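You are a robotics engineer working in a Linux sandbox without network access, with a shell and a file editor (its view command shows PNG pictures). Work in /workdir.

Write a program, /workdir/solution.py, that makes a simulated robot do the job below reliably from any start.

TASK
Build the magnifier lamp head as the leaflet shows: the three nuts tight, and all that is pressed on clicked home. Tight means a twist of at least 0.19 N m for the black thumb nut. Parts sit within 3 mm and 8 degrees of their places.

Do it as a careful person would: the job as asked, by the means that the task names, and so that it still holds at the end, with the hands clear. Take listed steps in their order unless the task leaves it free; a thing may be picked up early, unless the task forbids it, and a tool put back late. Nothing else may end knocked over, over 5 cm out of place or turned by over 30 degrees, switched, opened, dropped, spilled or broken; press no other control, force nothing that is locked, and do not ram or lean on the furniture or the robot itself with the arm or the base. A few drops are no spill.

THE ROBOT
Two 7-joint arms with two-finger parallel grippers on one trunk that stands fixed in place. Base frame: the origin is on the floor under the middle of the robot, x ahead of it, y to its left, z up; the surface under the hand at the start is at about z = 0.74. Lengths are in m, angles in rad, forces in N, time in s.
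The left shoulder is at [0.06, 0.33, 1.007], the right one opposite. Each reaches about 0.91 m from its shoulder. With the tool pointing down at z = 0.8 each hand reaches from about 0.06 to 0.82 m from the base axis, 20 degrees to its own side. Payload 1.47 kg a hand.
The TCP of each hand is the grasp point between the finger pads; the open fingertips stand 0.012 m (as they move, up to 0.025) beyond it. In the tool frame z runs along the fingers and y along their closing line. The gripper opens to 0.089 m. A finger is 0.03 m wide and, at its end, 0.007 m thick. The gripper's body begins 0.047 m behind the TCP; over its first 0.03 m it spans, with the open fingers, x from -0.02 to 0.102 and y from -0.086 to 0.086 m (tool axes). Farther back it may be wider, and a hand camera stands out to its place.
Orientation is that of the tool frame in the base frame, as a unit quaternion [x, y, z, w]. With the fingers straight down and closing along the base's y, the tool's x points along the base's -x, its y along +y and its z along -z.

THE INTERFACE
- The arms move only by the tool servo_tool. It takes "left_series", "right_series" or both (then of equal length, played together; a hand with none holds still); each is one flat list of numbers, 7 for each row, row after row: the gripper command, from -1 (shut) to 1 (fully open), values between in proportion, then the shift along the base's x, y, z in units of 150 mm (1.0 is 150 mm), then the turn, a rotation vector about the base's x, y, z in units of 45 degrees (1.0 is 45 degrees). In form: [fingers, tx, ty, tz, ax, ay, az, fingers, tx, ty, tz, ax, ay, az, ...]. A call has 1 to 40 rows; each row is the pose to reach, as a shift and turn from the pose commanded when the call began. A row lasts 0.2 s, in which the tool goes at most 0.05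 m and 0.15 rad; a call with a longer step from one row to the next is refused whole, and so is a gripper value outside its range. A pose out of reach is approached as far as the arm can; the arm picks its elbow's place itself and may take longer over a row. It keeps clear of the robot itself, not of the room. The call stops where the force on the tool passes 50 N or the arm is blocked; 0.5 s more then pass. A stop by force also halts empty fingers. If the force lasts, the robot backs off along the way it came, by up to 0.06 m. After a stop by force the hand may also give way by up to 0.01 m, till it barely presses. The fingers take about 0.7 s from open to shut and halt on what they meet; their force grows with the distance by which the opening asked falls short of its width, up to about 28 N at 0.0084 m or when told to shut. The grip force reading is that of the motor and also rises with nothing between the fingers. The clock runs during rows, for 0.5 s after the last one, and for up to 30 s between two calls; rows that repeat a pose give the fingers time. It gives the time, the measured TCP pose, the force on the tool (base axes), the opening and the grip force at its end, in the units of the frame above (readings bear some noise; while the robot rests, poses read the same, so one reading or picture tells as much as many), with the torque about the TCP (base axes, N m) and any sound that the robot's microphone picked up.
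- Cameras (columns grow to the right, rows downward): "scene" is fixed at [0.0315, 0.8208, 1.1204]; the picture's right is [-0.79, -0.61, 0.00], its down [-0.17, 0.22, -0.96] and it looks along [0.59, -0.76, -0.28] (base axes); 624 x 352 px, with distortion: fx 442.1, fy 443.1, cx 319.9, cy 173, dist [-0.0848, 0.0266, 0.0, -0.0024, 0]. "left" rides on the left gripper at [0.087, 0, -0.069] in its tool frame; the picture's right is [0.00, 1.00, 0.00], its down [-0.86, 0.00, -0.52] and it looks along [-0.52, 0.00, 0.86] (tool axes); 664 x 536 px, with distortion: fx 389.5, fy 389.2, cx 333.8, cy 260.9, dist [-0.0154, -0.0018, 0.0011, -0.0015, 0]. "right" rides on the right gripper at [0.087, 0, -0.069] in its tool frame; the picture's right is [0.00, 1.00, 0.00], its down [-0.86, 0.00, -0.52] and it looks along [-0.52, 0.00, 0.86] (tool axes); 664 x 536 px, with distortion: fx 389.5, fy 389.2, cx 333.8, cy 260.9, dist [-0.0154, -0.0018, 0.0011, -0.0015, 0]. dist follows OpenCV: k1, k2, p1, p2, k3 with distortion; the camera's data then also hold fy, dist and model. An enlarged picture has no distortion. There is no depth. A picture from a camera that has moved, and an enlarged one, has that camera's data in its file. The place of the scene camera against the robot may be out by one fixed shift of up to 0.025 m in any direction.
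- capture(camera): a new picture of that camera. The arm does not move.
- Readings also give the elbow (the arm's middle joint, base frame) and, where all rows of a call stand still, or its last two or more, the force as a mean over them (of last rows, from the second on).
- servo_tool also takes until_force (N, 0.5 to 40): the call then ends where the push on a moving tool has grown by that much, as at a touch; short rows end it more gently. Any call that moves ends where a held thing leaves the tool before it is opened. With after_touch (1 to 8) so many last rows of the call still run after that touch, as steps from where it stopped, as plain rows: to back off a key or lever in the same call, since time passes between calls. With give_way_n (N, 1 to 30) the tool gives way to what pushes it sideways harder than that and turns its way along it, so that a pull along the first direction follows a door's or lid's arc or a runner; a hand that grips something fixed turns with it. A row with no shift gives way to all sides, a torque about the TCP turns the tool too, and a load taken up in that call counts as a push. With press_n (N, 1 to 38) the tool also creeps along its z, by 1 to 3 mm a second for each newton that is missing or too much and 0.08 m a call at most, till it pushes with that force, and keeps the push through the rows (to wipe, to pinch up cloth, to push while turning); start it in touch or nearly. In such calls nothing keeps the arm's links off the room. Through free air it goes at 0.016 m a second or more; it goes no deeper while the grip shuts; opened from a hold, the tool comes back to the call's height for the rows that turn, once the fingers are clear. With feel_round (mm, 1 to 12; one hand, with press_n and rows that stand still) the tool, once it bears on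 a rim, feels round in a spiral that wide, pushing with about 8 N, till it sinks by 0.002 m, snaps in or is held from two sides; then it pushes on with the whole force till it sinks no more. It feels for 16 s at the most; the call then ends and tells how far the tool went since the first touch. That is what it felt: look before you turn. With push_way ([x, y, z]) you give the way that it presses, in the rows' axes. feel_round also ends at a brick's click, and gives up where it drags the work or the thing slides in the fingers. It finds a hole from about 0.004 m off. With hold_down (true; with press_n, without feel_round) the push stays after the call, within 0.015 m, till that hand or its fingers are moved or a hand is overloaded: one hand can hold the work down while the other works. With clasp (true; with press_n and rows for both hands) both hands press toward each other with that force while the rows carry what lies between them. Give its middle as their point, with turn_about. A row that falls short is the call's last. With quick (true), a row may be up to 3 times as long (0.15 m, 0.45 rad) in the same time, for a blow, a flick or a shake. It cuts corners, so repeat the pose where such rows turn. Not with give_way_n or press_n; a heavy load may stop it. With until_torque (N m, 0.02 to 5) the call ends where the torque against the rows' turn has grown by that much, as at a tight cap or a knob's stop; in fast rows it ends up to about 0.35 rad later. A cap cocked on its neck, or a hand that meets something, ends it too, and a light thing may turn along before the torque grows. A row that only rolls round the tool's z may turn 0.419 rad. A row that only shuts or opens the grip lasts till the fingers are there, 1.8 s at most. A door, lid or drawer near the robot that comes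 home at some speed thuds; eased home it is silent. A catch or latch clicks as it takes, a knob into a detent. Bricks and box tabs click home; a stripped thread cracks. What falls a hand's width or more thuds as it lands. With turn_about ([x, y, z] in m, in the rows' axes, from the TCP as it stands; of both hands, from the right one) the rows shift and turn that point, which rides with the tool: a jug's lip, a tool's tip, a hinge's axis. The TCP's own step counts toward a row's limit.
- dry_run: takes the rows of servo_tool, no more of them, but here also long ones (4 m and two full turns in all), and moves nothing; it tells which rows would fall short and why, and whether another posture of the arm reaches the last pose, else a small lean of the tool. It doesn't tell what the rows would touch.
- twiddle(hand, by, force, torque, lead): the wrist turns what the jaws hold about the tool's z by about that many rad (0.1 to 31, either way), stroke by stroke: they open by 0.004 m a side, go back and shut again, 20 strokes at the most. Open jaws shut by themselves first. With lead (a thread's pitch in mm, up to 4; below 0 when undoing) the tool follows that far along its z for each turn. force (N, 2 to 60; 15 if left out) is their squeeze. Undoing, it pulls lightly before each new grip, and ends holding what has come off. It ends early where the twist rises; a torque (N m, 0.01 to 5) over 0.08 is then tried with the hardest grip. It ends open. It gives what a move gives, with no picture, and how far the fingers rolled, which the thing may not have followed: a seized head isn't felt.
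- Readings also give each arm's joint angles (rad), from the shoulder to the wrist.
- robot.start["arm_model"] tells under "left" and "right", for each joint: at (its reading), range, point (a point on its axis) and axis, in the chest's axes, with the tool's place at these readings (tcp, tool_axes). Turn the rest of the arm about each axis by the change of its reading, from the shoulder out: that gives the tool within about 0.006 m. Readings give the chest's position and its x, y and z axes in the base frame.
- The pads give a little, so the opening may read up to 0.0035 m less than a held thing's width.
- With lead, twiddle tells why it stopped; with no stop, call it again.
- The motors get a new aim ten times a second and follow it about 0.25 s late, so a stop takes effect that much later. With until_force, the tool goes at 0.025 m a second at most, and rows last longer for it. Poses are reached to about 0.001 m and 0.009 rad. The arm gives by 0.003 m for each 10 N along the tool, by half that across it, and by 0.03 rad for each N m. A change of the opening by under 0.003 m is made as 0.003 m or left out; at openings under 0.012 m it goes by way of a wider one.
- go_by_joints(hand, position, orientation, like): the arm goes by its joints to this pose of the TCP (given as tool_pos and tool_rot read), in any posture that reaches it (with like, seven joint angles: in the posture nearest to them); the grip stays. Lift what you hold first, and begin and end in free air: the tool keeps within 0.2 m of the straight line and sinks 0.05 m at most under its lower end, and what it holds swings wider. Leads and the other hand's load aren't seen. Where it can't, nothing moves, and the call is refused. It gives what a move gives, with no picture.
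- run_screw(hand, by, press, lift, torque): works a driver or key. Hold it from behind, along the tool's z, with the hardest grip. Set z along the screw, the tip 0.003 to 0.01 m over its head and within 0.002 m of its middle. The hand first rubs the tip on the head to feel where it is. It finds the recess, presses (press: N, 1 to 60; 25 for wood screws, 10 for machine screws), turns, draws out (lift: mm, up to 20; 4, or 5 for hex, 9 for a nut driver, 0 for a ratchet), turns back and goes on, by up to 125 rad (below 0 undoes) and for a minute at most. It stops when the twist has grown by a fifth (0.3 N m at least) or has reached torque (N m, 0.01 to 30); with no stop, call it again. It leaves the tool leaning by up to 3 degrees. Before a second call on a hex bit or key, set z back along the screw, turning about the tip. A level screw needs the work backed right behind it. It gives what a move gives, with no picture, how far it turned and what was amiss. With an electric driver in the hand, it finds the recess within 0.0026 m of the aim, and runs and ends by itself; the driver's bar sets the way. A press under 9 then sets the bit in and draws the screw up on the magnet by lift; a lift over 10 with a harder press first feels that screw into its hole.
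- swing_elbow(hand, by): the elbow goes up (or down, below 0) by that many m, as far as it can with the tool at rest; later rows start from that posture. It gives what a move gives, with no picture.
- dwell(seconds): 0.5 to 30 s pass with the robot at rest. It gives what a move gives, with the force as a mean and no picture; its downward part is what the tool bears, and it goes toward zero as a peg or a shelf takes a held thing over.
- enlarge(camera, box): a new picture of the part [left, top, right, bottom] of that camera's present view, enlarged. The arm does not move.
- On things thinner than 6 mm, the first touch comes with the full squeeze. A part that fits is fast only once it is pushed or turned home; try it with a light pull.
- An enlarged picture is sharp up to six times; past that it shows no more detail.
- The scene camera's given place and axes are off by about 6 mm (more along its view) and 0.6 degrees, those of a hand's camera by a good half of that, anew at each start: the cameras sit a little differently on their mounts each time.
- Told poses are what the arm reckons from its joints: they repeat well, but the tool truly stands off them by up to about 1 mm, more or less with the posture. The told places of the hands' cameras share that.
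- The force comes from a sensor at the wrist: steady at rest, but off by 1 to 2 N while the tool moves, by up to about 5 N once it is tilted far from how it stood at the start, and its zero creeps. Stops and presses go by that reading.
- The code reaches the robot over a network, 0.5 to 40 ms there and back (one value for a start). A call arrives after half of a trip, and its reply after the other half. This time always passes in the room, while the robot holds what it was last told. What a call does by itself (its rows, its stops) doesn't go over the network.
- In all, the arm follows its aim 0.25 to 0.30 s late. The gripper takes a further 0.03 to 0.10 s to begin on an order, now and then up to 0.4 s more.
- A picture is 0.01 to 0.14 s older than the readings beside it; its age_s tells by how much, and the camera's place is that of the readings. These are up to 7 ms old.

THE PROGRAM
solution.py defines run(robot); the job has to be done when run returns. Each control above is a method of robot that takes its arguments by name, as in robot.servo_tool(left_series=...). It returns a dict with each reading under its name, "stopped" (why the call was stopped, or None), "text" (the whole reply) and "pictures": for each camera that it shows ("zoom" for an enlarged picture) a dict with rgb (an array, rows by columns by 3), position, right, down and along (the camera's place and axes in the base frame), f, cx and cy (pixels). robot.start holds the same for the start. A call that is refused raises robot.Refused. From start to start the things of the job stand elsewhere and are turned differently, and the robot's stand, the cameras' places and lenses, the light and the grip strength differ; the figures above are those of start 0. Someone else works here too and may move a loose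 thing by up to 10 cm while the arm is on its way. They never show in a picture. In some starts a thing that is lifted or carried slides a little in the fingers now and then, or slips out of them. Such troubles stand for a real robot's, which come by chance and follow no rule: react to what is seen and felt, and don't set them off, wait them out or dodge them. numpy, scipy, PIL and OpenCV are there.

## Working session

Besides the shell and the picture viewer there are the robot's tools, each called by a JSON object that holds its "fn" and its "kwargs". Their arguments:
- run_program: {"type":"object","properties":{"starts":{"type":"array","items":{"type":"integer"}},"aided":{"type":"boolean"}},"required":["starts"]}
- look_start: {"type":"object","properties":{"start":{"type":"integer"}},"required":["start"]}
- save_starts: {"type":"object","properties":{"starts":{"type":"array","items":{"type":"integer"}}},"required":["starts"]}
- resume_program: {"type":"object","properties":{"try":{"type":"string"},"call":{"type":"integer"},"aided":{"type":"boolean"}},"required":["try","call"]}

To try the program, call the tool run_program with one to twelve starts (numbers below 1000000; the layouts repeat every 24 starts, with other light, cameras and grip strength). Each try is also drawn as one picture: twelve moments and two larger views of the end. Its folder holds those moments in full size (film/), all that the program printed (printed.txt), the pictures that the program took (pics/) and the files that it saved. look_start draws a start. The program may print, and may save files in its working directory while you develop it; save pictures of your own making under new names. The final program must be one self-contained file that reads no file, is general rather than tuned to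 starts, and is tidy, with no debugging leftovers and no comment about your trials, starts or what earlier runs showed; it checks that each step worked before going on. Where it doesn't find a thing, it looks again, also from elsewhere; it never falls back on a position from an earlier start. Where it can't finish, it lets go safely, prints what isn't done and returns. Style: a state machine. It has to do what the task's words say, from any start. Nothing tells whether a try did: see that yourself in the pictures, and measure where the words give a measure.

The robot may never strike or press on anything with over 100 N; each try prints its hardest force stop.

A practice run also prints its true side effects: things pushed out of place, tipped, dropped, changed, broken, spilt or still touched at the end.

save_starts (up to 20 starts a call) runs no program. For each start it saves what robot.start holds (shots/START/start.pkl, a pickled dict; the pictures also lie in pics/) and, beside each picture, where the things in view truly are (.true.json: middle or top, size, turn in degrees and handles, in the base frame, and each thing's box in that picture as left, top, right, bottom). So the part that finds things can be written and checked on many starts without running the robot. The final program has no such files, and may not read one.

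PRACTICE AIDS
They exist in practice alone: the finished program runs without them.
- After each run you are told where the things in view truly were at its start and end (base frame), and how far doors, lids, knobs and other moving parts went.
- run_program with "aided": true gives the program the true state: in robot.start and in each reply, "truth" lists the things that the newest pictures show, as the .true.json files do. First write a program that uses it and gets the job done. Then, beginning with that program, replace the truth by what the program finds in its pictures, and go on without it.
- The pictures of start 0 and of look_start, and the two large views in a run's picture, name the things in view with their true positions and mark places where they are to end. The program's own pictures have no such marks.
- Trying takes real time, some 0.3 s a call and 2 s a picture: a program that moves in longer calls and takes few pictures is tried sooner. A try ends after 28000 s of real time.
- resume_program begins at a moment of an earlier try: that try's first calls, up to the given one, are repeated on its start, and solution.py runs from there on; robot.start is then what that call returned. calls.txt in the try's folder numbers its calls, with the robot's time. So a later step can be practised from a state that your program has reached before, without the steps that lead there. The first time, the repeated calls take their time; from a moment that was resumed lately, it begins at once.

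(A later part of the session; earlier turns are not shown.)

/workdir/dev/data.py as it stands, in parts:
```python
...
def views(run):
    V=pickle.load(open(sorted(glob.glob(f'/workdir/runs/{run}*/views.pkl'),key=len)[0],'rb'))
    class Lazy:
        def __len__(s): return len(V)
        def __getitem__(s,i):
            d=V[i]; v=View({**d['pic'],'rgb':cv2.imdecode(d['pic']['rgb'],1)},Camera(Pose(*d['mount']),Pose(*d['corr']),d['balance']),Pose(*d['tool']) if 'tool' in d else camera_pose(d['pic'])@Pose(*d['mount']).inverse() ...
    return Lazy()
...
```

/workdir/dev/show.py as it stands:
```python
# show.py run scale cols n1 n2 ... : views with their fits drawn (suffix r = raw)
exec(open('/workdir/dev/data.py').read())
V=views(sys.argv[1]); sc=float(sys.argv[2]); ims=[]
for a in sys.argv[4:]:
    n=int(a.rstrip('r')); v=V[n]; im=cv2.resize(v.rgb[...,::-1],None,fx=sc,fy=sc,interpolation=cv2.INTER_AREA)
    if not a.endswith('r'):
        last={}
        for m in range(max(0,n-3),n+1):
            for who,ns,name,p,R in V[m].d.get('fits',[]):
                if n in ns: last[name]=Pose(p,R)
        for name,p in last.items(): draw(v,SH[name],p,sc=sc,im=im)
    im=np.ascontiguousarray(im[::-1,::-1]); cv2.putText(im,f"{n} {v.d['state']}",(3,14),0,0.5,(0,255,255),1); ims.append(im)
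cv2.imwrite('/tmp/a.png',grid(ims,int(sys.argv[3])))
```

```bash
cd /workdir; grep -n "def skin" -A14 src/a_geometry.py | head -70; awk '$1>=640 && $1<=2500' runs/047_start66/log.txt | grep -v "fit pick\|fit recog\|fit refit\|CHOOSE\|DRAW_NEAR\|  stroke\|^ *[0-9.]* *#" | cut -c1-200 | head -150
```

```text
139:    def skin(self, spacing):
140-        axes = [np.linspace(a, b, int(np.ceil((b - a) / spacing)) + 1)
141-                for a, b in zip(self.low, self.high)]
142-        points = np.stack(np.meshgrid(*axes), axis=-1).reshape(-1, 3)
143-        return points[self.distance(points) > -1e-6]
144-
145-    def lid(self):
146-        return rectangle(*(0.7 * self.high[:2] / MM), self.high[2] / MM)[:, :3]
147-
148-
149-class Tube:
150-    """An upright tube, given in mm; with no inner radius it is a cylinder."""
151-
152-    def __init__(self, inner, outer, bottom, top, at=(0, 0)):
153-        self.inner, self.outer = inner * MM, outer * MM
--
174:    def skin(self, spacing):
175-        count = max(8, int(2 * np.pi * self.outer / spacing))
176-        return np.concatenate([circle(r / MM, z / MM, self.at / MM, count)[:, :3]
177-                               for r in {self.inner, self.outer} for z in (self.bottom, self.top)])
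178-
179-    def lid(self):
180-        return circle((self.inner + self.outer) / 2 / MM, self.top / MM)[:, :3]
181-
182-
183-def walls(at, half_x, half_y, thickness, top):
184-    """The four walls round a rectangular bay."""
185-    (x, y), far_x, far_y = at, half_x + thickness, half_y + thickness
186-    return [block for side in (1, -1) for block in (
187-        Block((x + side * half_x, y - far_y, 0), (x + side * far_x, y + far_y, top)),
188-        Block((x - far_x, y + side * half_y, 0), (x + far_x, y + side * far_y, top)))]
--
241:    def skin(self, spacing):
242-        return np.concatenate([solid.skin(spacing) for solid in self.solids])
243-
244-    @functools.cached_property
245-    def points(self):
246-        return self.skin(4 * MM) if self.hull is None else self.hull
247-
248-    @property
249-    def crest(self):
250-        """The topmost edges."""
251-        return self.edges[self.edges[:, 2] > self.edges[:, 2].max() - 0.5 * MM]
252-
253-    @functools.cached_property
254-    def middle(self):
255-        return UP * self.skin(0.05)[:, 2].max() / 2
  658.2 SET_DOWN thumb nut #482 r tw 74/82 elbow 1.22 [-0.1  0.3 -0.2]
  667.9   touch 2.5 [512.4 -67.  779.3] [-0.2 -0.1  0.6] 
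  671.2 INSPECT thumb nut #491 r tw 67/75 elbow 1.27 [ 0.1  0.5 -0.2]
  680.0   recognise thumb nut [112, 113, 114] (array([512.3, -67.4, 757.3]), 0.3, np.float64(-1.4)) was [512.4 -67.2 757.2] TRUE [512. -67. 757.] T0 y106.0 0.9s
  680.0 DECIDE thumb nut #501 r tw -114/-115 elbow 1.27 [ 0.6 -0.   0. ]
  680.0 PLAN_GRASP thumb nut #501 r tw -114/-115 elbow 1.27 [ 0.6 -0.   0. ]
  685.4    swing right [-0.101, -0.336, 1.2569] 112 None
  686.4   plan left merit 4.12 w 24 pick [512.3 -67.4 782.1] pitch 0 twist -35 spin 15 rest None 0.5s
  686.4 INSPECT thumb nut #505 r tw -112/-100 elbow 1.26 [-0.1 -0.3 -0.2]
  698.1   recognise thumb nut [115, 116, 117] (array([512. , -66.9, 757.2]), 0.5, np.float64(-2.4)) was [512.3 -67.4 757.3] TRUE [512. -67. 757.] T0 y106.0 0.9s
  698.1 DECIDE thumb nut #515 l tw -88/-115 elbow 1.17 [-0.   1.1 -0.8]
  698.1 PLAN_GRASP thumb nut #515 l tw -88/-115 elbow 1.17 [-0.   1.1 -0.8]
  698.1   plan left merit 4.82 w 24 pick [512.  -66.9 782. ] pitch 0 twist 39 spin 15 rest None 0.5s
  698.1 PICK thumb nut #516 l tw -88/-115 elbow 1.17 [-0.   1.1 -0.8]
  717.6 ALIGN thumb nut #528 l tw 53/39 elbow 1.22 [ 0.2  0.6 -0.4]
  723.8   fit see_hold [120] 78/81 moved [-0.1  0.2 -0.1] [0.2 0.2 0. ] 0.0s TRUE [666.  56. 811.] T0 y124.0 seen [666.2  56.2 811.1]
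  723.8 INSERT thumb nut #536 l tw 50/39 elbow 1.16 [ 0.1  0.5 -0.4]
  738.2   touch 3 [666.   57.7 822.7] [-0.4  0.8 -0.8] height 40.8
  740.3 RUN_DOWN thumb nut #552 l tw 50/39 elbow 1.17 [ 0.1  0.5 -0.4]
  836.9   FORCED C 3 thumb nut
  836.9 TROUBLE forced in run-down
  836.9 RECOVER thumb nut #623 l tw 6/-8 elbow 1.14 [ 0.1  0.6 -0.5]
  839.2 CALIBRATE thumb nut #625 l tw 5/-8 elbow 1.15 [ 0.1  0.6 -0.5]
  839.2 SURVEY thumb nut #625 l tw 5/-8 elbow 1.15 [ 0.1  0.6 -0.5]
  860.9    swing left [-0.0358, 0.1979, 1.2561] -67 None
  886.1    swing left [0.2468, 0.2691, 1.231] 30 None
  888.5   stock [125, 126, 127, 128, 129, 130, 131, 132] neck h(769,137) diffus(704,368) thumb (475,-106) thumb (630,-136) thumb (525,-10) thumb (697,6) thumb (526,11) thumb (604,-48) thumb (877,297) 
  888.5 REOPEN thumb nut #658 l tw 31/25 elbow 1.23 [ 0.2  0.3 -0.2]
  888.5 INSPECT clamp ring #658 l tw 31/25 elbow 1.23 [ 0.2  0.3 -0.2]
  902.6   recognise clamp ring [134, 135, 136] (array([606.3,  57.5, 788.5]), 0.1, np.float64(0.2)) was [605.5  57.4 788.3] TRUE [617.  57. 788.] T0 y-90.0 0.4s
  902.6 DECIDE clamp ring #667 l tw -76/-90 elbow 1.21 [-0.   0.6 -0.4]
  902.6 TICK_OFF clamp ring #667 l tw -76/-90 elbow 1.21 [-0.   0.6 -0.4]
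  902.6 INSPECT thumb nut #667 l tw -76/-90 elbow 1.21 [-0.   0.6 -0.4]
  910.4   recognise thumb nut [137, 138, 139] (array([665.5,  57.6, 795.6]), 0.3, np.float64(-0.1)) was [665.5  57.4 791.8] TRUE [666.  57. 796.] T0 y76.0 1.0s
  910.4 DECIDE thumb nut #676 l tw 137/140 elbow 1.18 [ 0.5 -0.1  0.1]
  910.4 RUN_DOWN thumb nut #676 l tw 137/140 elbow 1.18 [ 0.5 -0.1  0.1]
 1060.8 REOPEN thumb nut #785 l tw 0/-8 elbow 1.15 [ 0.2  0.3 -0.3]
 1060.8 INSPECT clamp ring #785 l tw 0/-8 elbow 1.15 [ 0.2  0.3 -0.3]
 1072.8   recognise clamp ring [143, 144, 145] (array([606.2,  57.6, 788.5]), 0.1, np.float64(0.3)) was [605.3  57.7 788.2] TRUE [617.  57. 788.] T0 y-90.0 0.4s
 1072.8 DECIDE clamp ring #795 l tw -76/-90 elbow 1.21 [-0.   0.6 -0.4]
 1072.8 TICK_OFF clamp ring #795 l tw -76/-90 elbow 1.21 [-0.   0.6 -0.4]
 1072.8 INSPECT thumb nut #795 l tw -76/-90 elbow 1.21 [-0.   0.6 -0.4]
 1080.5   recognise thumb nut [146, 147, 148] (array([665.6,  57.8, 792.7]), 1.2, np.float64(2.4)) was [665.3  57.7 791.8] TRUE [666.  58. 793.] T0 y5.0 11.8s
 1080.5 DECIDE thumb nut #804 l tw 137/140 elbow 1.18 [ 0.5 -0.1  0.1]
 1080.5 TICK_OFF thumb nut #804 l tw 137/140 elbow 1.18 [ 0.5 -0.1  0.1]
 1080.5 INSPECT thumb nut #804 l tw 137/140 elbow 1.18 [ 0.5 -0.1  0.1]
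 1095.6    swing left [-0.0881, 0.294, 1.263] 105 None
 1107.2   recognise thumb nut [149, 150, 151] (array([ 473.3, -106.9,  747. ]), 0.2, np.float64(3.7)) was [ 475.3 -106.4  755. ] TRUE [ 473. -107.  747.] T0 y-143.0 0.7s
 1107.2 DECIDE thumb nut #816 r tw -116/-115 elbow 1.28 [ 0.4  0.1 -0. ]
 1107.2 PLAN_GRASP thumb nut #816 r tw -116/-115 elbow 1.28 [ 0.4  0.1 -0. ]
 1107.2   plan None 0.4s
 1114.4   plan left merit 2.65 w 24 pick [ 465.8 -107.4  768.9] pitch 0 twist 51 spin None rest 0 1.4s
 1114.4 INSPECT thumb nut #820 r tw -112/-101 elbow 1.26 [-0.1 -0.3 -0.2]
 1126.5   recognise thumb nut [152, 153, 154] (array([ 472.8, -106.5,  747.1]), 0.5, np.float64(-6.1)) was [ 473.3 -106.9  747. ] TRUE [ 473. -107.  747.] T0 y-143.0 0.9s
 1126.5 DECIDE thumb nut #830 l tw -85/-114 elbow 1.15 [ 0.   1.1 -0.9]
 1126.5 PLAN_GRASP thumb nut #830 l tw -85/-114 elbow 1.15 [ 0.   1.1 -0.9]
 1126.5   plan None 0.4s
 1126.5   plan left merit 2.65 w 24 pick [ 465.3 -105.7  769. ] pitch 0 twist 41 spin None rest 0 1.5s
 1126.5 PICK thumb nut #832 l tw -85/-114 elbow 1.15 [ 0.   1.1 -0.9]
 1135.7    swing left [0.227, 0.2207, 1.2281] 50 None
 1149.8 SET_DOWN thumb nut #845 l tw 50/41 elbow 1.23 [ 0.5  0.4 -0.3]
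 1158.9   touch 2.5 [ 504.3 -109.8  778.4] [-1.2  0.8 -0.3] 
 1162.1 INSPECT thumb nut #854 l tw 53/45 elbow 1.21 [ 0.5  0.4 -0.2]
 1177.5   recognise thumb nut [156, 157, 158] (array([ 512. , -110.3,  757.1]), 0.2, np.float64(0.9)) was [ 511.7 -109.7  757.1] TRUE [ 512. -110.  757.] T0 y-138.0 0.8s
 1177.5 DECIDE thumb nut #865 r tw 104/115 elbow 1.27 [-0.2  0.6 -0.3]
 1177.5 PLAN_GRASP thumb nut #865 r tw 104/115 elbow 1.27 [-0.2  0.6 -0.3]
 1177.5   plan right merit 4.92 w 24 pick [ 512.  -110.3  782. ] pitch 0 twist -25 spin 15 rest None 0.8s
 1177.5 PICK thumb nut #866 r tw 104/115 elbow 1.27 [-0.2  0.6 -0.3]
 1198.5 ALIGN thumb nut #880 r tw -29/-25 elbow 1.28 [ 0.2  0.3 -0.1]
 1204.7   fit see_hold [161] 84/90 moved [-0.2  0.2  0.1] [ 0.1  0.4 -0. ] 0.0s TRUE [576. 109. 812.] T1 y-124.0 seen [575.9 109.2 811.7]
 1204.7 INSERT thumb nut #888 r tw -33/-25 elbow 1.15 [ 0.5  0.3 -0.3]
 1220.6   touch 3 [575.8 109.4 822.7] [0.  1.4 0.8] height 40.3
 1222.7 RUN_DOWN thumb nut #906 r tw -32/-25 elbow 1.16 [ 0.5  0.3 -0.3]
 1461.0 REOPEN thumb nut #1067 l tw -66/-69 elbow 1.25 [ 0.3  0.1 -0.1]
 1461.0 INSPECT clamp ring #1067 l tw -66/-69 elbow 1.25 [ 0.3  0.1 -0.1]
 1470.4   recognise clamp ring [167, 168, 169] (array([605.6,  58.3, 791.5]), 7.9, np.float64(0.5)) was [605.4  57.6 788.3] TRUE [616.  58. 791.] T8 y-89.0 7.8s
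 1470.4 DECIDE clamp ring #1077 l tw 106/115 elbow 1.22 [ 0.8 -0.4  0.3]
 1470.4 INSPECT clamp ring #1077 l tw 106/115 elbow 1.22 [ 0.8 -0.4  0.3]
 1481.4    swing left [-0.0972, 0.3189, 1.2599] 109 None
 1493.2   recognise clamp ring [170, 171, 172] (array([606.1,  57.9, 791.6]), 7.8, np.float64(0.2)) was [605.6  58.3 791.5] TRUE [616.  58. 791.] T8 y-89.0 7.3s
 1493.2 DECIDE clamp ring #1088 r tw 95/115 elbow 1.14 [ 0.1  1.  -0.8]
 1493.2 UNSCREW clamp ring #1088 r tw 95/115 elbow 1.14 [ 0.1  1.  -0.8]
 1503.9    swing right [-0.112, -0.3931, 1.241] -74 None
 1759.3 SET_DOWN clamp ring #1270 l tw -67/-69 elbow 1.25 [ 0.3  0.1 -0.1]
 1770.0   touch 2.5 [625.8 234.3 777.4] [-1.1  1.  -0.3] 
 1773.2 INSPECT clamp ring #1280 l tw -65/-65 elbow 1.25 [ 0.2 -0.  -0. ]
 1782.0   recognise clamp ring [175, 176, 177] (array([606.1,  58.2, 790.4]), 5.1, np.float64(0.2)) was [606.1  57.9 791.6] TRUE [617.  58. 790.] T5 y-90.0 0.4s
 1782.0 DECIDE clamp ring #1289 l tw 106/115 elbow 1.22 [ 0.8 -0.4  0.3]
 1782.0 INSPECT clamp ring #1289 l tw 106/115 elbow 1.22 [ 0.8 -0.4  0.3]
 1785.6    swing left [-0.1011, 0.336, 1.2569] 112 None
 1798.0   recognise clamp ring [178, 179, 180] (array([606.8,  58.1, 790.8]), 5.0, np.float64(0.1)) was [606.1  58.2 790.4] TRUE [617.  58. 790.] T5 y-90.0 0.4s
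 1798.0 DECIDE clamp ring #1300 r tw -93/-115 elbow 1.12 [-2.   2.   0.9]
 1798.0 UNSCREW clamp ring #1300 r tw -93/-115 elbow 1.12 [-2.   2.   0.9]
 1802.1    swing right [-0.0381, -0.2031, 1.258] 82 None
 2065.3 SET_DOWN clamp ring #1485 l tw -4/-7 elbow 1.16 [ 0.3  0.1 -0.1]
 2076.1   touch 2.5 [518.3 -97.2 777.9] [-0.8  1.2 -1. ] 
 2079.5 INSPECT clamp ring #1495 l tw 3/-2 elbow 1.21 [ 0.6  0.2 -0.2]
 2090.0   recognise clamp ring [183, 184, 185] (array([606.1,  58.1, 790.3]), 4.9, np.float64(0.2)) was [606.8  58.1 790.8] TRUE [616.  58. 789.] T5 y-90.0 0.4s
 2090.0 DECIDE clamp ring #1504 l tw -104/-115 elbow 1.22 [ 0.1  0.5 -0.3]
 2090.0 PLAN_GRASP clamp ring #1504 l tw -104/-115 elbow 1.22 [ 0.1  0.5 -0.3]
 2090.0   plan left merit 4.83 w 6 pick [572.5  79.4 815.1] pitch -4 twist 83 spin 0.0 rest None 0.8s
 2090.0 PICK clamp ring #1505 l tw -104/-115 elbow 1.22 [ 0.1  0.5 -0.3]
 2109.5 SET_DOWN clamp ring #1519 l tw 81/84 elbow 1.24 [ 0.5 -0.1  0.1]
 2119.8   touch 2.5 [ 529.8 -180.2  780.2] [-0.8  1.2 -0.5] 
 2123.2 REOPEN clamp ring #1528 l tw 92/92 elbow 1.14 [ 0.8  0.  -0. ]
 2123.2 INSPECT magnifier lens #1528 l tw 92/92 elbow 1.14 [ 0.8  0.  -0. ]
 2132.2   recognise magnifier lens [187, 188, 189] (array([596.2,  52.7, 776.3]), 6.1, np.float64(1.6)) was [605.1  57.5 774.6] TRUE [597.  52. 776.] T6 y81.0 4.7s
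 2132.2 DECIDE magnifier lens #1538 l tw -103/-115 elbow 1.21 [ 0.1  0.5 -0.4]
 2132.2 PLAN_GRASP magnifier lens #1538 l tw -103/-115 elbow 1.21 [ 0.1  0.5 -0.4]
 2132.2   plan left merit 4.84 w 7 pick [562.5  73.5 803.6] pitch -5 twist 85 spin 0.0 rest None 0.8s
 2132.2 PICK magnifier lens #1539 l tw -103/-115 elbow 1.21 [ 0.1  0.5 -0.4]
 2164.9 SET_DOWN magnifier lens #1561 l tw 82/85 elbow 1.24 [ 0.5 -0.   0.1]
 2175.0   touch 2.5 [527.9 284.5 782.2] [-0.4  0.7 -0.5] 
 2179.2 REOPEN magnifier lens #1570 l tw 79/80 elbow 1.29 [ 0.3 -0.2  0. ]
 2179.2 INSPECT cushion ring #1570 l tw 79/80 elbow 1.29 [ 0.3 -0.2  0. ]
 2187.9   recognise cushion ring [191, 192, 193] (array([605.4,  56.7, 762.5]), 0.1, np.float64(-0.0)) was [605.   57.6 762.6] TRUE [606.  57. 762.] T0 y-117.0 0.2s
 2187.9 DECIDE cushion ring #1580 l tw -101/-116 elbow 1.21 [-0.   0.6 -0.4]
 2187.9 TICK_OFF cushion ring #1580 l tw -101/-116 elbow 1.21 [-0.   0.6 -0.4]
 2187.9 INSPECT magnifier lens #1580 l tw -101/-116 elbow 1.21 [-0.   0.6 -0.4]
 2198.3   recognise magnifier lens [194, 195, 196] (array([568.1, 273.8, 757.6]), 0.1, np.float64(15.3)) was [567.5 274.1 757.6] TRUE [568. 274. 757.] T0 y94.0 0.0s
 2198.3 DECIDE magnifier lens #1591 l tw 114/115 elbow 1.27 [ 0.2 -0.1  0. ]
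 2198.3 PLAN_GRASP magnifier lens #1591 l tw 114/115 elbow 1.27 [ 0.2 -0.1  0. ]
 2198.3   plan left merit 4.93 w 7 pick [528.4 284.3 782.8] pitch 0 twist 81 spin 0.0 rest None 0.5s
 2198.3 PICK magnifier lens #1592 l tw 114/115 elbow 1.27 [ 0.2 -0.1  0. ]
 2217.1 ALIGN magnifier lens #1608 l tw 81/81 elbow 1.29 [ 0.1  0.  -0. ]
 2224.0   fit see_hold [199] 99/104 moved [ 0.4  0.4 -0.3] [0.1 0.2 0. ] 0.0s TRUE [606.  57. 785.] T0 y79.0 seen [605.4  58.2 785.8]
 2224.0 INSERT magnifier lens #1616 l tw 91/87 elbow 1.24 [ 0.3  0.2 -0.1]
 2229.4   touch 3 [569.4  77.6 799.2] [-1.1  1.4 -0.6] height 17.2
 2231.5 INSPECT magnifier lens #1622 l tw 91/87 elbow 1.25 [ 0.3  0.2 -0.1]
 2239.8   recognise magnifier lens [201, 202, 203] (array([605.4,  57.3, 774.6]), 0.1, np.float64(0.0)) was [605.8  57.6 774.8] TRUE [606.  57. 774.] T0 y80.0 4.9s
 2239.8 DECIDE magnifier lens #1632 l tw -96/-115 elbow 1.20 [-0.1  0.8 -0.6]
 2239.8 TICK_OFF magnifier lens #1632 l tw -96/-115 elbow 1.20 [-0.1  0.8 -0.6]
 2239.8 INSPECT clamp ring #1632 l tw -96/-115 elbow 1.20 [-0.1  0.8 -0.6]
 2250.2    swing right [0.198, -0.3509, 1.2701] 126 None
 2258.3   recognise clamp ring [204, 205, 206] (array([ 558.8, -209.4,  756.6]), 0.1, np.float64(-15.5)) was [ 558.7 -208.8  756.5] TRUE [ 569. -212.  756.] T0 y-105.0 0.1s
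 2258.3 DECIDE clamp ring #1644 r tw 81/115 elbow 1.20 [-0.9  1.3 -0.9]
 2258.3 PLAN_GRASP clamp ring #1644 r tw 81/115 elbow 1.20 [-0.9  1.3 -0.9]
 2258.3   plan right merit 4.92 w 6 pick [ 518.2 -209.   779.9] pitch 0 twist 75 spin 0.0 rest None 0.6s
 2258.3 PICK clamp ring #1645 r tw 81/115 elbow 1.20 [-0.9  1.3 -0.9]
 2261.7    swing right [0.1621, -0.3322, 1.2871] -69 None
 2275.4 ALIGN clamp ring #1658 r tw 69/75 elbow 1.29 [-0.3  0.6 -0.1]
 2281.7   fit see_hold [209] 129/141 moved [ 0.2  0.1 -0.2] [-0.   0.4 -0.3] 0.0s TRUE [616.  57. 811.] T0 y-89.0 seen [605.6  56.8 811.1]
 2281.7 INSERT clamp ring #1666 r tw 55/68 elbow 1.19 [ 0.2  0.6 -0.4]
 2290.2   touch 3 [566.8  46.7 812.1] [-1.2  0.3  1.5] height 32.2
 2292.5 INSPECT clamp ring #1674 r tw 55/68 elbow 1.20 [ 0.2  0.6 -0.4]
 2300.6   recognise clamp ring [211, 212, 213] (array([605.8,  57. , 788.5]), 0.2, np.float64(0.2)) was [606.   57.2 788.6] TRUE [616.  57. 788.] T0 y-90.0 0.4s
 2300.6 DECIDE clamp ring #1683 r tw -115/-115 elbow 1.17 [ 0.6 -0.   0. ]
 2300.6 TICK_OFF clamp ring #1683 r tw -115/-115 elbow 1.17 [ 0.6 -0.   0. ]
 2300.6 INSPECT thumb nut #1683 r tw -115/-115 elbow 1.17 [ 0.6 -0.   0. ]
 2304.5    swing right [-0.0859, -0.289, 1.2629] 104 None
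```

```bash
cd /workdir; awk '$1>=1198 && $1<=1462' runs/047_start66/log.txt | cut -c1-200; grep -h "touch 3" -A1 runs/047_start*/log.txt | grep -B1 RUN_DOWN | grep touch | cut -c1-120
```

```text
 1198.5 ALIGN thumb nut #880 r tw -29/-25 elbow 1.28 [ 0.2  0.3 -0.1]
 1201.3   fit refit [160] 257/274 moved [0.5 0.1 0.1] [-0.  -0.1 -0.4] at [606.   57.3 750.4]
 1204.7   fit see_hold [161] 84/90 moved [-0.2  0.2  0.1] [ 0.1  0.4 -0. ] 0.0s TRUE [576. 109. 812.] T1 y-124.0 seen [575.9 109.2 811.7]
 1204.7   fit refit [162] 173/184 moved [-0.1 -0.1  0. ] [-0. -0.  0.] at [605.9  57.2 750.4]
 1204.7 INSERT thumb nut #888 r tw -33/-25 elbow 1.15 [ 0.5  0.3 -0.3]
 1217.6    #903 r {'until_force': 3} [575.7 109.5 822.9] F [-0.7, 1.1, 0.9] Tz -0.02 gap 0.0241 stopped in row 7 (right hand): TOUCHe now lies on the row's 
 1220.6   touch 3 [575.8 109.4 822.7] [0.  1.4 0.8] height 40.3
 1222.7 RUN_DOWN thumb nut #906 r tw -32/-25 elbow 1.16 [ 0.5  0.3 -0.3]
 1233.0   fit refit [163] 262/273 moved [-0.3  0.4 -0.1] [-0.   0.   0.2] at [605.6  57.6 750.2]
 1235.6   fit refit [164] 244/259 moved [ 0.   0.3 -0.2] [-0.  0. -0.] at [605.6  57.9 750.1]
 1243.7   stroke 64.3 [576.  119.9 815.7] [ 0.1  1.6 -0.7] 0.02 [-1.2  3.1 -0.5] -0.02 0.0245 
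 1251.4   stroke 64.0 [575.9 119.7 816.5] [-0.8  0.8 -0.8] 0.0 [-0.5 -1.1 -1.1] -0.01 0.0248 
 1258.8   stroke 63.7 [575.9 120.1 816.1] [-0.6  1.4 -1.1] 0.02 [-1.4  3.  -0.6] -0.01 0.0248 
 1266.0   stroke 64.1 [576.  119.8 816.4] [-1.   0.8 -1.1] 0.0 [-0.6  1.8 -0.9] 0.03 0.0241 
 1273.4   stroke 64.0 [575.9 119.9 816.5] [-0.9  0.9 -1.1] 0.02 [-0.1  0.9 -0.8] -0.01 0.0245 
 1281.0   stroke 63.9 [575.9 119.5 815.7] [-0.9  1.5 -1.2] -0.01 [-0.4  1.6 -1. ] 0.01 0.0248 
 1288.2   stroke 63.5 [576.1 120.1 816.5] [-1.2  0.6 -1.1] 0.01 [-0.5  1.2 -1.1] 0.02 0.0248 
 1295.4   stroke 64.0 [576.  120.  816.2] [-1.2  0.8 -0.7] 0.01 [ 1.2  1.4 -1.4] 0.01 0.0245 
 1303.2   stroke 64.1 [575.6 119.9 816.5] [-0.1  2.1 -0.9] 0.04 [-0.1  2.6 -1.1] 0.04 0.0241 
 1310.5   stroke 64.1 [575.7 119.5 816.8] [-0.6  1.7 -1.1] 0.0 [-0.8  1.5 -1.7] 0.03 0.0248 
 1312.4   fit refit [165] 165/175 moved [-0.2 -0.1 -0.1] [-0. -0.  0.] at [605.4  57.8 749.9]
 1318.8   stroke 64.1 [575.8 119.6 816.4] [ 0.   1.8 -0.7] 0.0 [-0.5  0.6 -1. ] -0.01 0.0248 
 1327.7   stroke 64.2 [575.7 120.1 815.8] [-0.8  0.8 -1.1] 0.02 [-0.4  1.1 -0.9] 0.03 0.0248 
 1335.8   stroke 64.0 [575.9 120.1 816.7] [ 0.3  2.9 -0.6] -0.01 [ 0.7  3.4 -1.2] -0.01 0.0241 
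 1345.6   stroke 63.9 [575.6 119.9 816.3] [-0.4  1.2 -0.9] 0.0 [-0.4  3.2 -1. ] 0.01 0.0245 
 1353.6   stroke 63.8 [575.9 119.9 816.3] [-0.7  1.3 -1.1] 0.0 [-0.4  2.5 -0.9] 0.0 0.0248 
 1361.6   stroke 63.9 [575.5 119.6 816.3] [-0.7  1.1 -0.9] 0.01 [-0.5  1.5 -0.5] 0.02 0.0248 
 1368.8   stroke 63.7 [575.7 119.9 816.3] [-0.5  1.9 -0.9] -0.01 [-0.3  2.5 -1.2] -0.01 0.0245 
 1376.4   stroke 63.9 [575.7 120.1 816.3] [-1.   1.5 -0.8] 0.0 [ 0.1  3.2 -0.7] -0.02 0.0241 
 1383.6   stroke 63.7 [575.4 119.7 816.4] [-1.2  1.1 -0.7] -0.01 [-1.5  0.1 -0.6] -0.02 0.0248 
 1391.2   stroke 64.0 [575.8 119.7 816.4] [-1.1  1.5 -0.6] -0.01 [-2.1  2.5 -0.8] 0.02 0.0248 
 1393.2   fit refit [166] 166/174 moved [-0.1 -0.2  0.1] [-0. -0.  0.] at [605.4  57.6 750.1]
 1400.2   stroke 63.9 [575.6 119.9 816.5] [-0.8  2.3 -0.8] 0.0 [-1.2  3.4 -0.8] 0.0 0.0245 
 1408.2   stroke 64.0 [575.4 119.  816.1] [-0.5  2.4 -0.7] 0.01 [ 0.1  1.4 -0.6] 0.04 0.0238 
 1415.6   stroke 64.5 [575.6 119.1 816.3] [-0.9  1.  -1.3] 0.01 [-3.1  1.1  0. ] -0.02 0.0245 
 1422.8   stroke 63.9 [575.6 119.9 816.7] [-1.5  0.7 -0.9] -0.01 [-2.   2.7 -0.7] -0.02 0.0248 
 1430.4   stroke 63.9 [575.3 119.1 816.2] [-1.   2.1 -1.1] 0.02 [-1.4  3.3 -0.1] -0.01 0.0248 
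 1437.6   stroke 64.2 [575.5 119.2 816.1] [-0.6  1.9 -1.2] 0.03 [-4.   0.6 -0.3] -0.04 0.0245 
 1445.0   stroke 63.9 [575.2 119.3 816.5] [-0.3  2.8 -0.8] 0.02 [-2.   3.5 -0.4] -0.01 0.0241 
 1452.4   stroke 64.2 [575.5 119.  816.2] [-1.4  0.9 -0.7] 0.01 [-3.7  0.9  0.1] 0.0 0.0248 
 1460.0   stroke 64.0 [575.1 119.4 816.2] [-1.2  1.2 -0.8] 0.0 [-0.1  2.5 -0.8] 0.03 0.0248 
 1461.0 CHOOSE thumb nut #1067 l tw -66/-69 elbow 1.25 [ 0.3  0.1 -0.1]
 1461.0 REOPEN thumb nut #1067 l tw -66/-69 elbow 1.25 [ 0.3  0.1 -0.1]
 1461.0 CHOOSE clamp ring #1067 l tw -66/-69 elbow 1.25 [ 0.3  0.1 -0.1]
 1461.0 INSPECT clamp ring #1067 l tw -66/-69 elbow 1.25 [ 0.3  0.1 -0.1]
 1245.0   touch 3 [666.6 -42.4 823. ] [ 0.3 -0.2  0.7] height 41.3
 1774.8   touch 3 [575.7   9.1 823. ] [-0.2 -1.1  1.2] height 40.8
 2136.3   touch 3 [576.3 -93.4 822.4] [-0.2  0.   0.7] height 40.9
 1079.2   touch 3 [567.9 -42.7 822.8] [-0.5 -0.6 -0.9] height 40.7
 1502.8   touch 3 [478.6  11.  822.7] [-1.2 -0.7 -0.9] height 40.9
  970.3   touch 3 [665.6 -41.6 823.2] [-0.5  0.6 -0.1] height 40.8
 1265.7   touch 3 [576.1  10.6 823.4] [-0.4  0.2 -0.2] height 41.3
 1571.7   touch 3 [575.9 -93.1 823. ] [-0.4  0.2 -0.3] height 40.6
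 1305.4   touch 3 [665.2  57.2 822.9] [0.4 0.8 0.9] height 40.7
 1717.1   touch 3 [574.8 109.3 822.6] [ 0.5  0.  -0.2] height 40.9
 2026.1   touch 3 [575.1   4.9 822.1] [1.  0.5 0.3] height 41.1
  738.2   touch 3 [666.   57.7 822.7] [-0.4  0.8 -0.8] height 40.8
 1220.6   touch 3 [575.8 109.4 822.7] [0.  1.4 0.8] height 40.3
 2647.2   touch 3 [664.3  57.9 822.4] [-0.6  0.5 -0.9] height 41.0
 2996.1   touch 3 [574.8 109.4 823.2] [-0.6  2.3  1.7] height 40.7
  674.8   touch 3 [565.7 -43.3 824.2] [ 0.  -0.3  0.3] height 42.0
 1143.1   touch 3 [474.8   8.4 823.9] [ 0.  -0.4 -0.1] height 41.2
```

```bash
cd /workdir; python3 dev/show.py 047_start66 0.6 3 146 147 148 162 163 164 165 166 167 168 169
```

```text
(no output)
```

View /tmp/a.png

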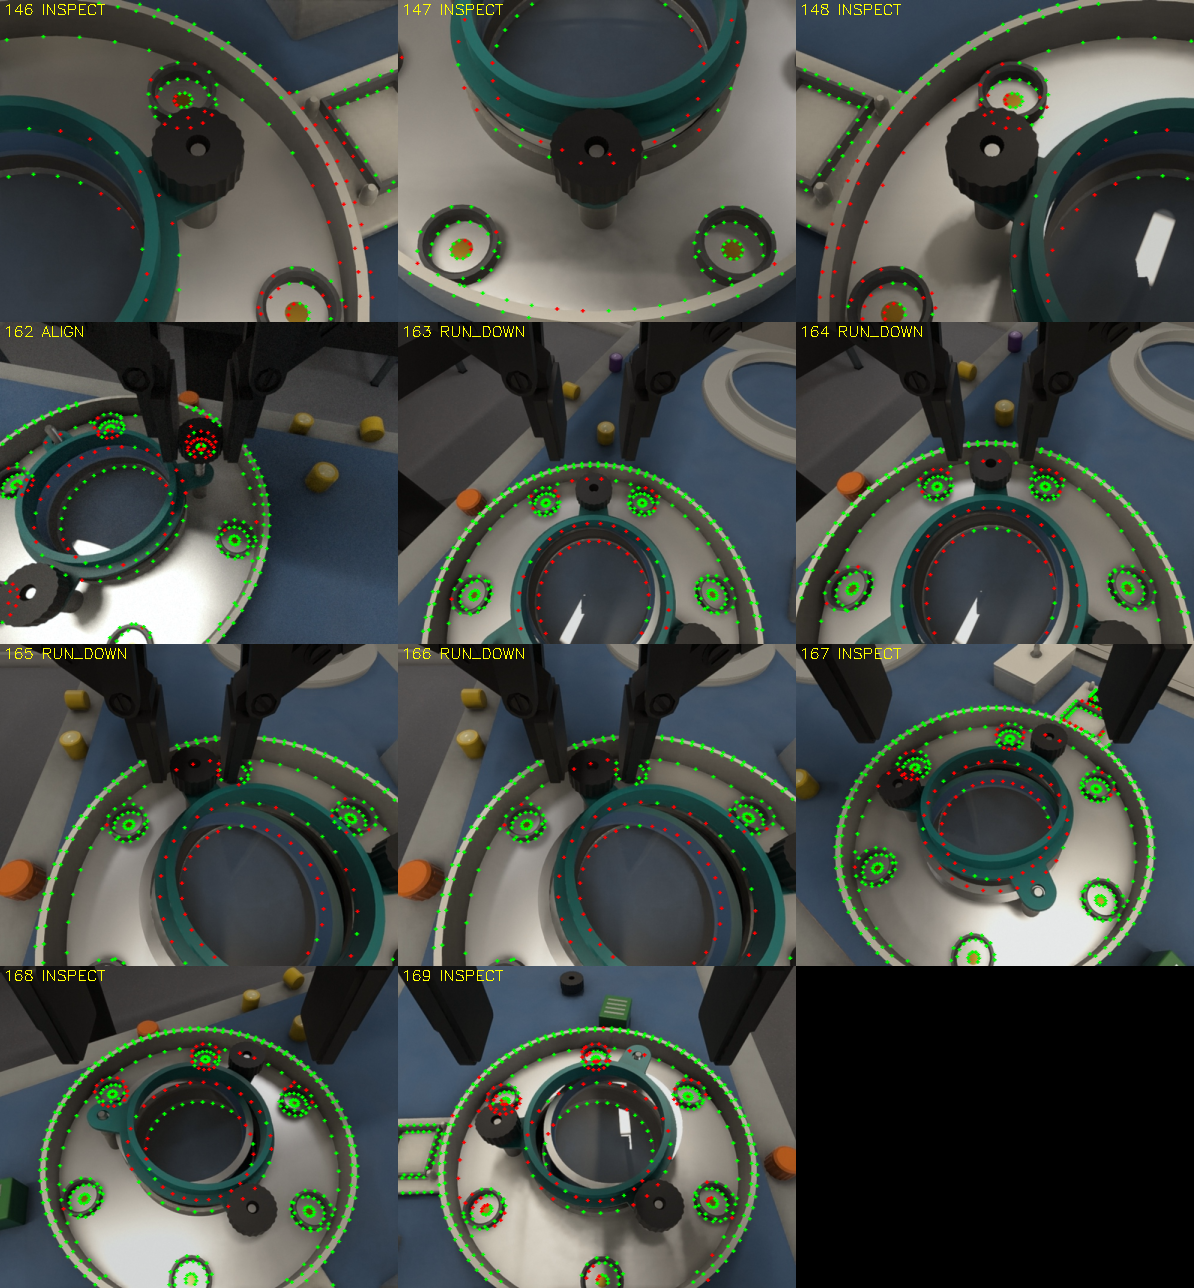

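```bash
cd /workdir; cat > /tmp/t.py <<'E'
exec(open('/workdir/dev/data.py').read())
V=views('047_start66')
for n in range(143,172):
    t=V[n].d['truth']
    print(n,V[n].d['state'],[(q['name'][:6],[round(c*1e3) for c in q['centre']],q['tilt'],q['yaw']) for q in t if any(k in q['name'] for k in ('lens','clamp','cushion','hous','nut')) and abs(q['centre'][0]-0.606)<0.08 and abs(q['centre'][1]-0.057)<0.08])
E
python3 /tmp/t.py; ls runs/047_start66; awk '$2>=1222 || 1' runs/047_start66/calls.txt | sed -n 900,935p | cut -c1-200
```

```text
143 INSPECT [('cushio', [606, 57, 762], 0, -118.0), ('magnif', [606, 57, 774], 0, 81.0), ('clamp ', [617, 57, 788], 0, -90.0), ('black ', [666, 58, 793], 0, 5.0)]
144 INSPECT [('cushio', [606, 57, 762], 0, -118.0), ('magnif', [606, 57, 774], 0, 81.0), ('clamp ', [617, 57, 788], 0, -90.0), ('black ', [666, 58, 793], 0, 5.0)]
145 INSPECT [('cushio', [606, 57, 762], 0, -118.0), ('magnif', [606, 57, 774], 0, 81.0), ('clamp ', [617, 57, 788], 0, -90.0), ('black ', [666, 58, 793], 0, 5.0)]
146 INSPECT [('cushio', [606, 57, 762], 0, -118.0), ('magnif', [606, 57, 774], 0, 81.0), ('clamp ', [617, 57, 788], 0, -90.0), ('black ', [666, 58, 793], 0, 5.0)]
147 INSPECT [('cushio', [606, 57, 762], 0, -118.0), ('magnif', [606, 57, 774], 0, 81.0), ('clamp ', [617, 57, 788], 0, -90.0), ('black ', [666, 58, 793], 0, 5.0)]
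148 INSPECT [('cushio', [606, 57, 762], 0, -118.0), ('magnif', [606, 57, 774], 0, 81.0), ('clamp ', [617, 57, 788], 0, -90.0), ('black ', [666, 58, 793], 0, 5.0)]
149 INSPECT [('cushio', [606, 57, 762], 0, -118.0), ('magnif', [606, 57, 774], 0, 81.0), ('clamp ', [617, 57, 788], 0, -90.0), ('black ', [666, 58, 793], 0, 5.0)]
150 INSPECT [('cushio', [606, 57, 762], 0, -118.0), ('magnif', [606, 57, 774], 0, 81.0), ('clamp ', [617, 57, 788], 0, -90.0), ('black ', [666, 58, 793], 0, 5.0)]
151 INSPECT [('cushio', [606, 57, 762], 0, -118.0), ('magnif', [606, 57, 774], 0, 81.0), ('clamp ', [617, 57, 788], 0, -90.0), ('black ', [666, 58, 793], 0, 5.0)]
152 INSPECT [('cushio', [606, 57, 762], 0, -118.0), ('magnif', [606, 57, 774], 0, 81.0), ('clamp ', [617, 57, 788], 0, -90.0), ('black ', [666, 58, 793], 0, 5.0)]
153 INSPECT [('cushio', [606, 57, 762], 0, -118.0), ('magnif', [606, 57, 774], 0, 81.0), ('clamp ', [617, 57, 788], 0, -90.0), ('black ', [666, 58, 793], 0, 5.0)]
154 INSPECT [('cushio', [606, 57, 762], 0, -118.0), ('magnif', [606, 57, 774], 0, 81.0), ('clamp ', [617, 57, 788], 0, -90.0), ('black ', [666, 58, 793], 0, 5.0)]
155 PICK [('cushio', [606, 57, 762], 0, -118.0), ('magnif', [606, 57, 774], 0, 81.0), ('clamp ', [617, 57, 788], 0, -90.0), ('black ', [666, 58, 793], 0, 5.0)]
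156 INSPECT [('cushio', [606, 57, 762], 0, -118.0), ('magnif', [606, 57, 774], 0, 81.0), ('clamp ', [617, 57, 788], 0, -90.0), ('black ', [666, 58, 793], 0, 5.0)]
157 INSPECT [('cushio', [606, 57, 762], 0, -118.0), ('magnif', [606, 57, 774], 0, 81.0), ('clamp ', [617, 57, 788], 0, -90.0), ('black ', [666, 58, 793], 0, 5.0)]
158 INSPECT [('cushio', [606, 57, 762], 0, -118.0), ('magnif', [606, 57, 774], 0, 81.0), ('clamp ', [617, 57, 788], 0, -90.0), ('black ', [666, 58, 793], 0, 5.0)]
159 PICK [('cushio', [606, 57, 762], 0, -118.0), ('magnif', [606, 57, 774], 0, 81.0), ('clamp ', [617, 57, 788], 0, -90.0), ('black ', [666, 58, 793], 0, 5.0)]
160 ALIGN [('cushio', [606, 57, 762], 0, -118.0), ('magnif', [606, 57, 774], 0, 81.0), ('clamp ', [617, 57, 788], 0, -90.0), ('black ', [574, 108, 837], 1, -124.0), ('black ', [666, 58, 793], 0, 5.0)]
161 ALIGN [('cushio', [606, 57, 762], 0, -118.0), ('magnif', [606, 57, 774], 0, 81.0), ('clamp ', [617, 57, 788], 0, -90.0), ('black ', [576, 109, 812], 1, -124.0), ('black ', [666, 58, 793], 0, 5.0)]
162 ALIGN [('cushio', [606, 57, 762], 0, -118.0), ('magnif', [606, 57, 774], 0, 81.0), ('clamp ', [617, 57, 788], 0, -90.0), ('black ', [576, 109, 812], 1, -124.0), ('black ', [666, 58, 793], 0, 5.0)]
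163 RUN_DOWN [('cushio', [606, 57, 762], 0, -118.0), ('magnif', [602, 59, 776], 3, 80.0), ('clamp ', [617, 58, 789], 3, -89.0), ('black ', [576, 109, 798], 0, -126.0), ('black ', [666, 58, 793], 0, 6.0)]
164 RUN_DOWN [('cushio', [606, 57, 762], 0, -118.0), ('magnif', [602, 59, 776], 3, 80.0), ('clamp ', [617, 58, 789], 3, -89.0), ('black ', [576, 109, 798], 0, -126.0), ('black ', [666, 58, 793], 0, 6.0)]
165 RUN_DOWN [('cushio', [606, 58, 762], 0, -119.0), ('magnif', [595, 52, 777], 7, 79.0), ('clamp ', [617, 58, 790], 5, -90.0), ('black ', [576, 109, 796], 0, -47.0), ('black ', [666, 58, 793], 0, 6.0)]
166 RUN_DOWN [('cushio', [606, 58, 762], 0, -119.0), ('magnif', [595, 52, 777], 7, 79.0), ('clamp ', [617, 57, 790], 6, -90.0), ('black ', [576, 109, 794], 0, 35.0), ('black ', [666, 58, 793], 0, 6.0)]
167 INSPECT [('cushio', [606, 57, 762], 0, -119.0), ('magnif', [596, 51, 776], 7, 81.0), ('clamp ', [616, 58, 791], 8, -89.0), ('black ', [575, 109, 793], 0, 179.0), ('black ', [666, 58, 793], 0, 6.0)]
168 INSPECT [('cushio', [606, 57, 762], 0, -119.0), ('magnif', [596, 51, 776], 7, 81.0), ('clamp ', [616, 58, 791], 8, -89.0), ('black ', [575, 109, 793], 0, 179.0), ('black ', [666, 58, 793], 0, 6.0)]
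169 INSPECT [('cushio', [606, 57, 762], 0, -119.0), ('magnif', [596, 51, 776], 7, 81.0), ('clamp ', [616, 58, 791], 8, -89.0), ('black ', [575, 109, 793], 0, 179.0), ('black ', [666, 58, 793], 0, 6.0)]
170 INSPECT [('cushio', [606, 57, 762], 0, -119.0), ('magnif', [596, 51, 776], 7, 81.0), ('clamp ', [616, 58, 791], 8, -89.0), ('black ', [575, 109, 793], 0, 179.0), ('black ', [666, 58, 793], 0, 6.0)]
171 INSPECT [('cushio', [606, 57, 762], 0, -119.0), ('magnif', [596, 51, 776], 7, 81.0), ('clamp ', [616, 58, 791], 8, -89.0), ('black ', [575, 109, 793], 0, 179.0), ('black ', [666, 58, 793], 0, 6.0)]
calls.txt
film
film.png
log.txt
pics
printed.txt
solution.py
views.pkl
900 1215.8 s dwell
901 1216.6 s servo_tool
902 1217.6 s dwell
903 1219.6 s servo_tool
904 1220.6 s dwell
905 1221.5 s servo_tool
906 1222.7 s servo_tool
907 1227.0 s servo_tool
908 1231.9 s servo_tool
909 1233.0 s dwell
910 1233.0 s enlarge
911 1234.6 s servo_tool
912 1235.6 s dwell
913 1235.7 s enlarge
914 1237.4 s servo_tool
915 1239.6 s servo_tool
916 1240.6 s dwell
917 1241.5 s servo_tool
918 1243.7 s servo_tool
919 1244.9 s servo_tool
920 1247.3 s servo_tool
921 1248.3 s dwell
922 1249.2 s servo_tool
923 1251.4 s servo_tool
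924 1252.3 s servo_tool
925 1254.6 s servo_tool
926 1255.7 s dwell
927 1256.6 s servo_tool
928 1258.8 s servo_tool
929 1259.7 s servo_tool
930 1261.8 s servo_tool
931 1262.9 s dwell
932 1263.8 s servo_tool
933 1266.0 s servo_tool
934 1266.9 s servo_tool
935 1269.2 s servo_tool
```

```bash
cd /workdir; python3 dev/show.py 047_start66 0.9 2 163r 164r 165r 166r
```

```text
(no output)
```

```bash
cd /workdir; cat dev/build.sh; sed -n 885,909p runs/047_start66/calls.txt; cat > solution.py <<'E'
def run(robot):
    def show(r, tag):
        print(tag, r['time_s'], r['right_tool_pos'], r['right_finger_gap'], r['right_contact_force'])
        for q in r['truth']:
            if any(k in q['name'] for k in ('lens', 'clamp', 'cushion', 'nut')):
                print('  ', q['name'], q['centre'], q['tilt'], q['yaw'])
    r = robot.capture(camera='right'); show({**robot.start, **r}, 'now')
E
```

```text
#!/bin/bash
# usage: build.sh [final] | build.sh "STEPS" LIMIT VERBOSE [extra patch file]
cd /workdir
if [ "$1" = final ]; then cat src/[a-z]_*.py > solution.py; else
(cat src/[a-z]_*.py; echo; echo "STEPS=${1:-None}; LIMIT=${2:-4000}; VERBOSE=${3:-0}"; cat dev/hooks.py $4) > solution.py; fi
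python3 -c "import ast;ast.parse(open('solution.py').read())" && (python3 -m pyflakes solution.py 2>/dev/null | head); wc -l solution.py
885 1203.7 s servo_tool
886 1204.7 s dwell
887 1204.7 s enlarge
888 1204.8 s enlarge
889 1206.0 s servo_tool
890 1207.0 s dwell
891 1207.7 s servo_tool
892 1208.8 s dwell
893 1209.5 s servo_tool
894 1210.5 s dwell
895 1211.3 s servo_tool
896 1212.3 s dwell
897 1213.0 s servo_tool
898 1214.1 s dwell
899 1214.8 s servo_tool
900 1215.8 s dwell
901 1216.6 s servo_tool
902 1217.6 s dwell
903 1219.6 s servo_tool
904 1220.6 s dwell
905 1221.5 s servo_tool
906 1222.7 s servo_tool
907 1227.0 s servo_tool
908 1231.9 s servo_tool
909 1233.0 s dwell
```

{"fn": "resume_program", "kwargs": {"try": "047_start66", "call": 904, "aided": true}}

```text
start 66: the program ran to its end; ended at 1221 s after 1 calls; force stops 0; side effects: lamp nut1 is still touched; picture: runs/048_start66/film.png
truly, at the start (base frame, m): cushion ring middle [0.8, -0.276, 0.754], turned -145.0 degrees; magnifier lens middle [0.518, -0.291, 0.757], turned 52.0 degrees; clamp ring middle [0.741, -0.133, 0.756], turned -90.0 degrees; black thumb nut middle [0.629, -0.135, 0.757], turned -57.0 degrees; black thumb nut middle [0.473, -0.107, 0.747], turned -143.0 degrees; black thumb nut middle [0.656, -0.216, 0.757], turned 94.0 degrees; yellow bulb unit middle [0.539, 0.197, 0.759], turned -90.0 degrees; yellow bulb unit middle [0.474, 0.183, 0.749], turned 134.0 degrees; yellow bulb unit middle [0.46, 0.249, 0.749], turned 89.0 degrees; purple bulb unit middle [0.488, 0.318, 0.759], turned 39.0 degrees; purple bulb unit middle [0.493, 0.416, 0.759], turned -136.0 degrees; purple bulb unit middle [0.548, 0.482, 0.749], turned -4.0 degrees; lamp driver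 middle [0.586, -0.079, 0.76], turned -104.0 degrees; red plug-in fuse middle [0.645, -0.274, 0.755], turned 68.0 degrees; neck hood middle [0.769, 0.137, 0.768], turned -90.0 degrees; dimmer knob middle [0.469, 0.069, 0.748], turned -104.0 degrees
truly, at the end (base frame, m): cushion ring middle [0.606, 0.057, 0.762], turned -118.0 degrees; magnifier lens middle [0.602, 0.06, 0.776], turned 80.0 degrees; clamp ring middle [0.617, 0.058, 0.789], turned -89.0 degrees; black thumb nut middle [0.629, -0.135, 0.757], turned -57.0 degrees; black thumb nut middle [0.576, 0.109, 0.798], turned -126.0 degrees; black thumb nut middle [0.666, 0.058, 0.793], turned 6.0 degrees; yellow bulb unit middle [0.539, 0.197, 0.759], turned -90.0 degrees; yellow bulb unit middle [0.474, 0.183, 0.749], turned 134.0 degrees; yellow bulb unit middle [0.46, 0.249, 0.749], turned 89.0 degrees; purple bulb unit middle [0.488, 0.318, 0.759], turned 39.0 degrees; purple bulb unit middle [0.493, 0.416, 0.759], turned -136.0 degrees; purple bulb unit middle [0.548, 0.482, 0.749], turned -4.0 degrees; lamp driver middle [0.586, -0.079, 0.76], turned -104.0 degrees; red plug-in fuse middle [0.645, -0.274, 0.755], turned 68.0 degrees; neck hood middle [0.769, 0.137, 0.768], turned -90.0 degrees; dimmer knob middle [0.469, 0.069, 0.748], turned -104.0 degrees
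now 1220.6 [0.576, 0.1092, 0.8228] 0.0241 [0.0, 1.4, 0.8]
   cushion ring [0.606, 0.057, 0.762] 0 -118.0
   magnifier lens [0.602, 0.06, 0.776] 3 80.0
   clamp ring [0.617, 0.058, 0.789] 3 -89.0
   black thumb nut [0.629, -0.135, 0.757] 0 -57.0
   black thumb nut [0.576, 0.109, 0.798] 0 -126.0
   black thumb nut [0.666, 0.058, 0.793] 0 6.0
```

{"fn": "resume_program", "kwargs": {"try": "047_start66", "call": 902, "aided": true}}

```text
start 66: the program ran to its end; ended at 1218 s after 1 calls; force stops 0; side effects: lamp nut1 is still touched; picture: runs/049_start66/film.png
truly, at the start (base frame, m): cushion ring middle [0.8, -0.276, 0.754], turned -145.0 degrees; magnifier lens middle [0.518, -0.291, 0.757], turned 52.0 degrees; clamp ring middle [0.741, -0.133, 0.756], turned -90.0 degrees; black thumb nut middle [0.629, -0.135, 0.757], turned -57.0 degrees; black thumb nut middle [0.473, -0.107, 0.747], turned -143.0 degrees; black thumb nut middle [0.656, -0.216, 0.757], turned 94.0 degrees; yellow bulb unit middle [0.539, 0.197, 0.759], turned -90.0 degrees; yellow bulb unit middle [0.474, 0.183, 0.749], turned 134.0 degrees; yellow bulb unit middle [0.46, 0.249, 0.749], turned 89.0 degrees; purple bulb unit middle [0.488, 0.318, 0.759], turned 39.0 degrees; purple bulb unit middle [0.493, 0.416, 0.759], turned -136.0 degrees; purple bulb unit middle [0.548, 0.482, 0.749], turned -4.0 degrees; lamp driver middle [0.586, -0.079, 0.76], turned -104.0 degrees; red plug-in fuse middle [0.645, -0.274, 0.755], turned 68.0 degrees; neck hood middle [0.769, 0.137, 0.768], turned -90.0 degrees; dimmer knob middle [0.469, 0.069, 0.748], turned -104.0 degrees
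truly, at the end (base frame, m): cushion ring middle [0.606, 0.057, 0.762], turned -118.0 degrees; magnifier lens middle [0.606, 0.057, 0.774], turned 81.0 degrees; clamp ring middle [0.617, 0.057, 0.788], turned -90.0 degrees; black thumb nut middle [0.629, -0.135, 0.757], turned -57.0 degrees; black thumb nut middle [0.576, 0.11, 0.806], turned -124.0 degrees; black thumb nut middle [0.666, 0.058, 0.793], turned 5.0 degrees; yellow bulb unit middle [0.539, 0.197, 0.759], turned -90.0 degrees; yellow bulb unit middle [0.474, 0.183, 0.749], turned 134.0 degrees; yellow bulb unit middle [0.46, 0.249, 0.749], turned 89.0 degrees; purple bulb unit middle [0.488, 0.318, 0.759], turned 39.0 degrees; purple bulb unit middle [0.493, 0.416, 0.759], turned -136.0 degrees; purple bulb unit middle [0.548, 0.482, 0.749], turned -4.0 degrees; lamp driver middle [0.586, -0.079, 0.76], turned -104.0 degrees; red plug-in fuse middle [0.645, -0.274, 0.755], turned 68.0 degrees; neck hood middle [0.769, 0.137, 0.768], turned -90.0 degrees; dimmer knob middle [0.469, 0.069, 0.748], turned -104.0 degrees
now 1217.6 [0.5762, 0.1094, 0.8305] 0.0245 [-0.6, 0.8, 0.6]
   cushion ring [0.606, 0.057, 0.762] 0 -118.0
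   magnifier lens [0.606, 0.057, 0.774] 0 81.0
   clamp ring [0.617, 0.057, 0.788] 0 -90.0
   black thumb nut [0.629, -0.135, 0.757] 0 -57.0
   black thumb nut [0.576, 0.11, 0.806] 0 -124.0
   black thumb nut [0.666, 0.058, 0.793] 0 5.0
```

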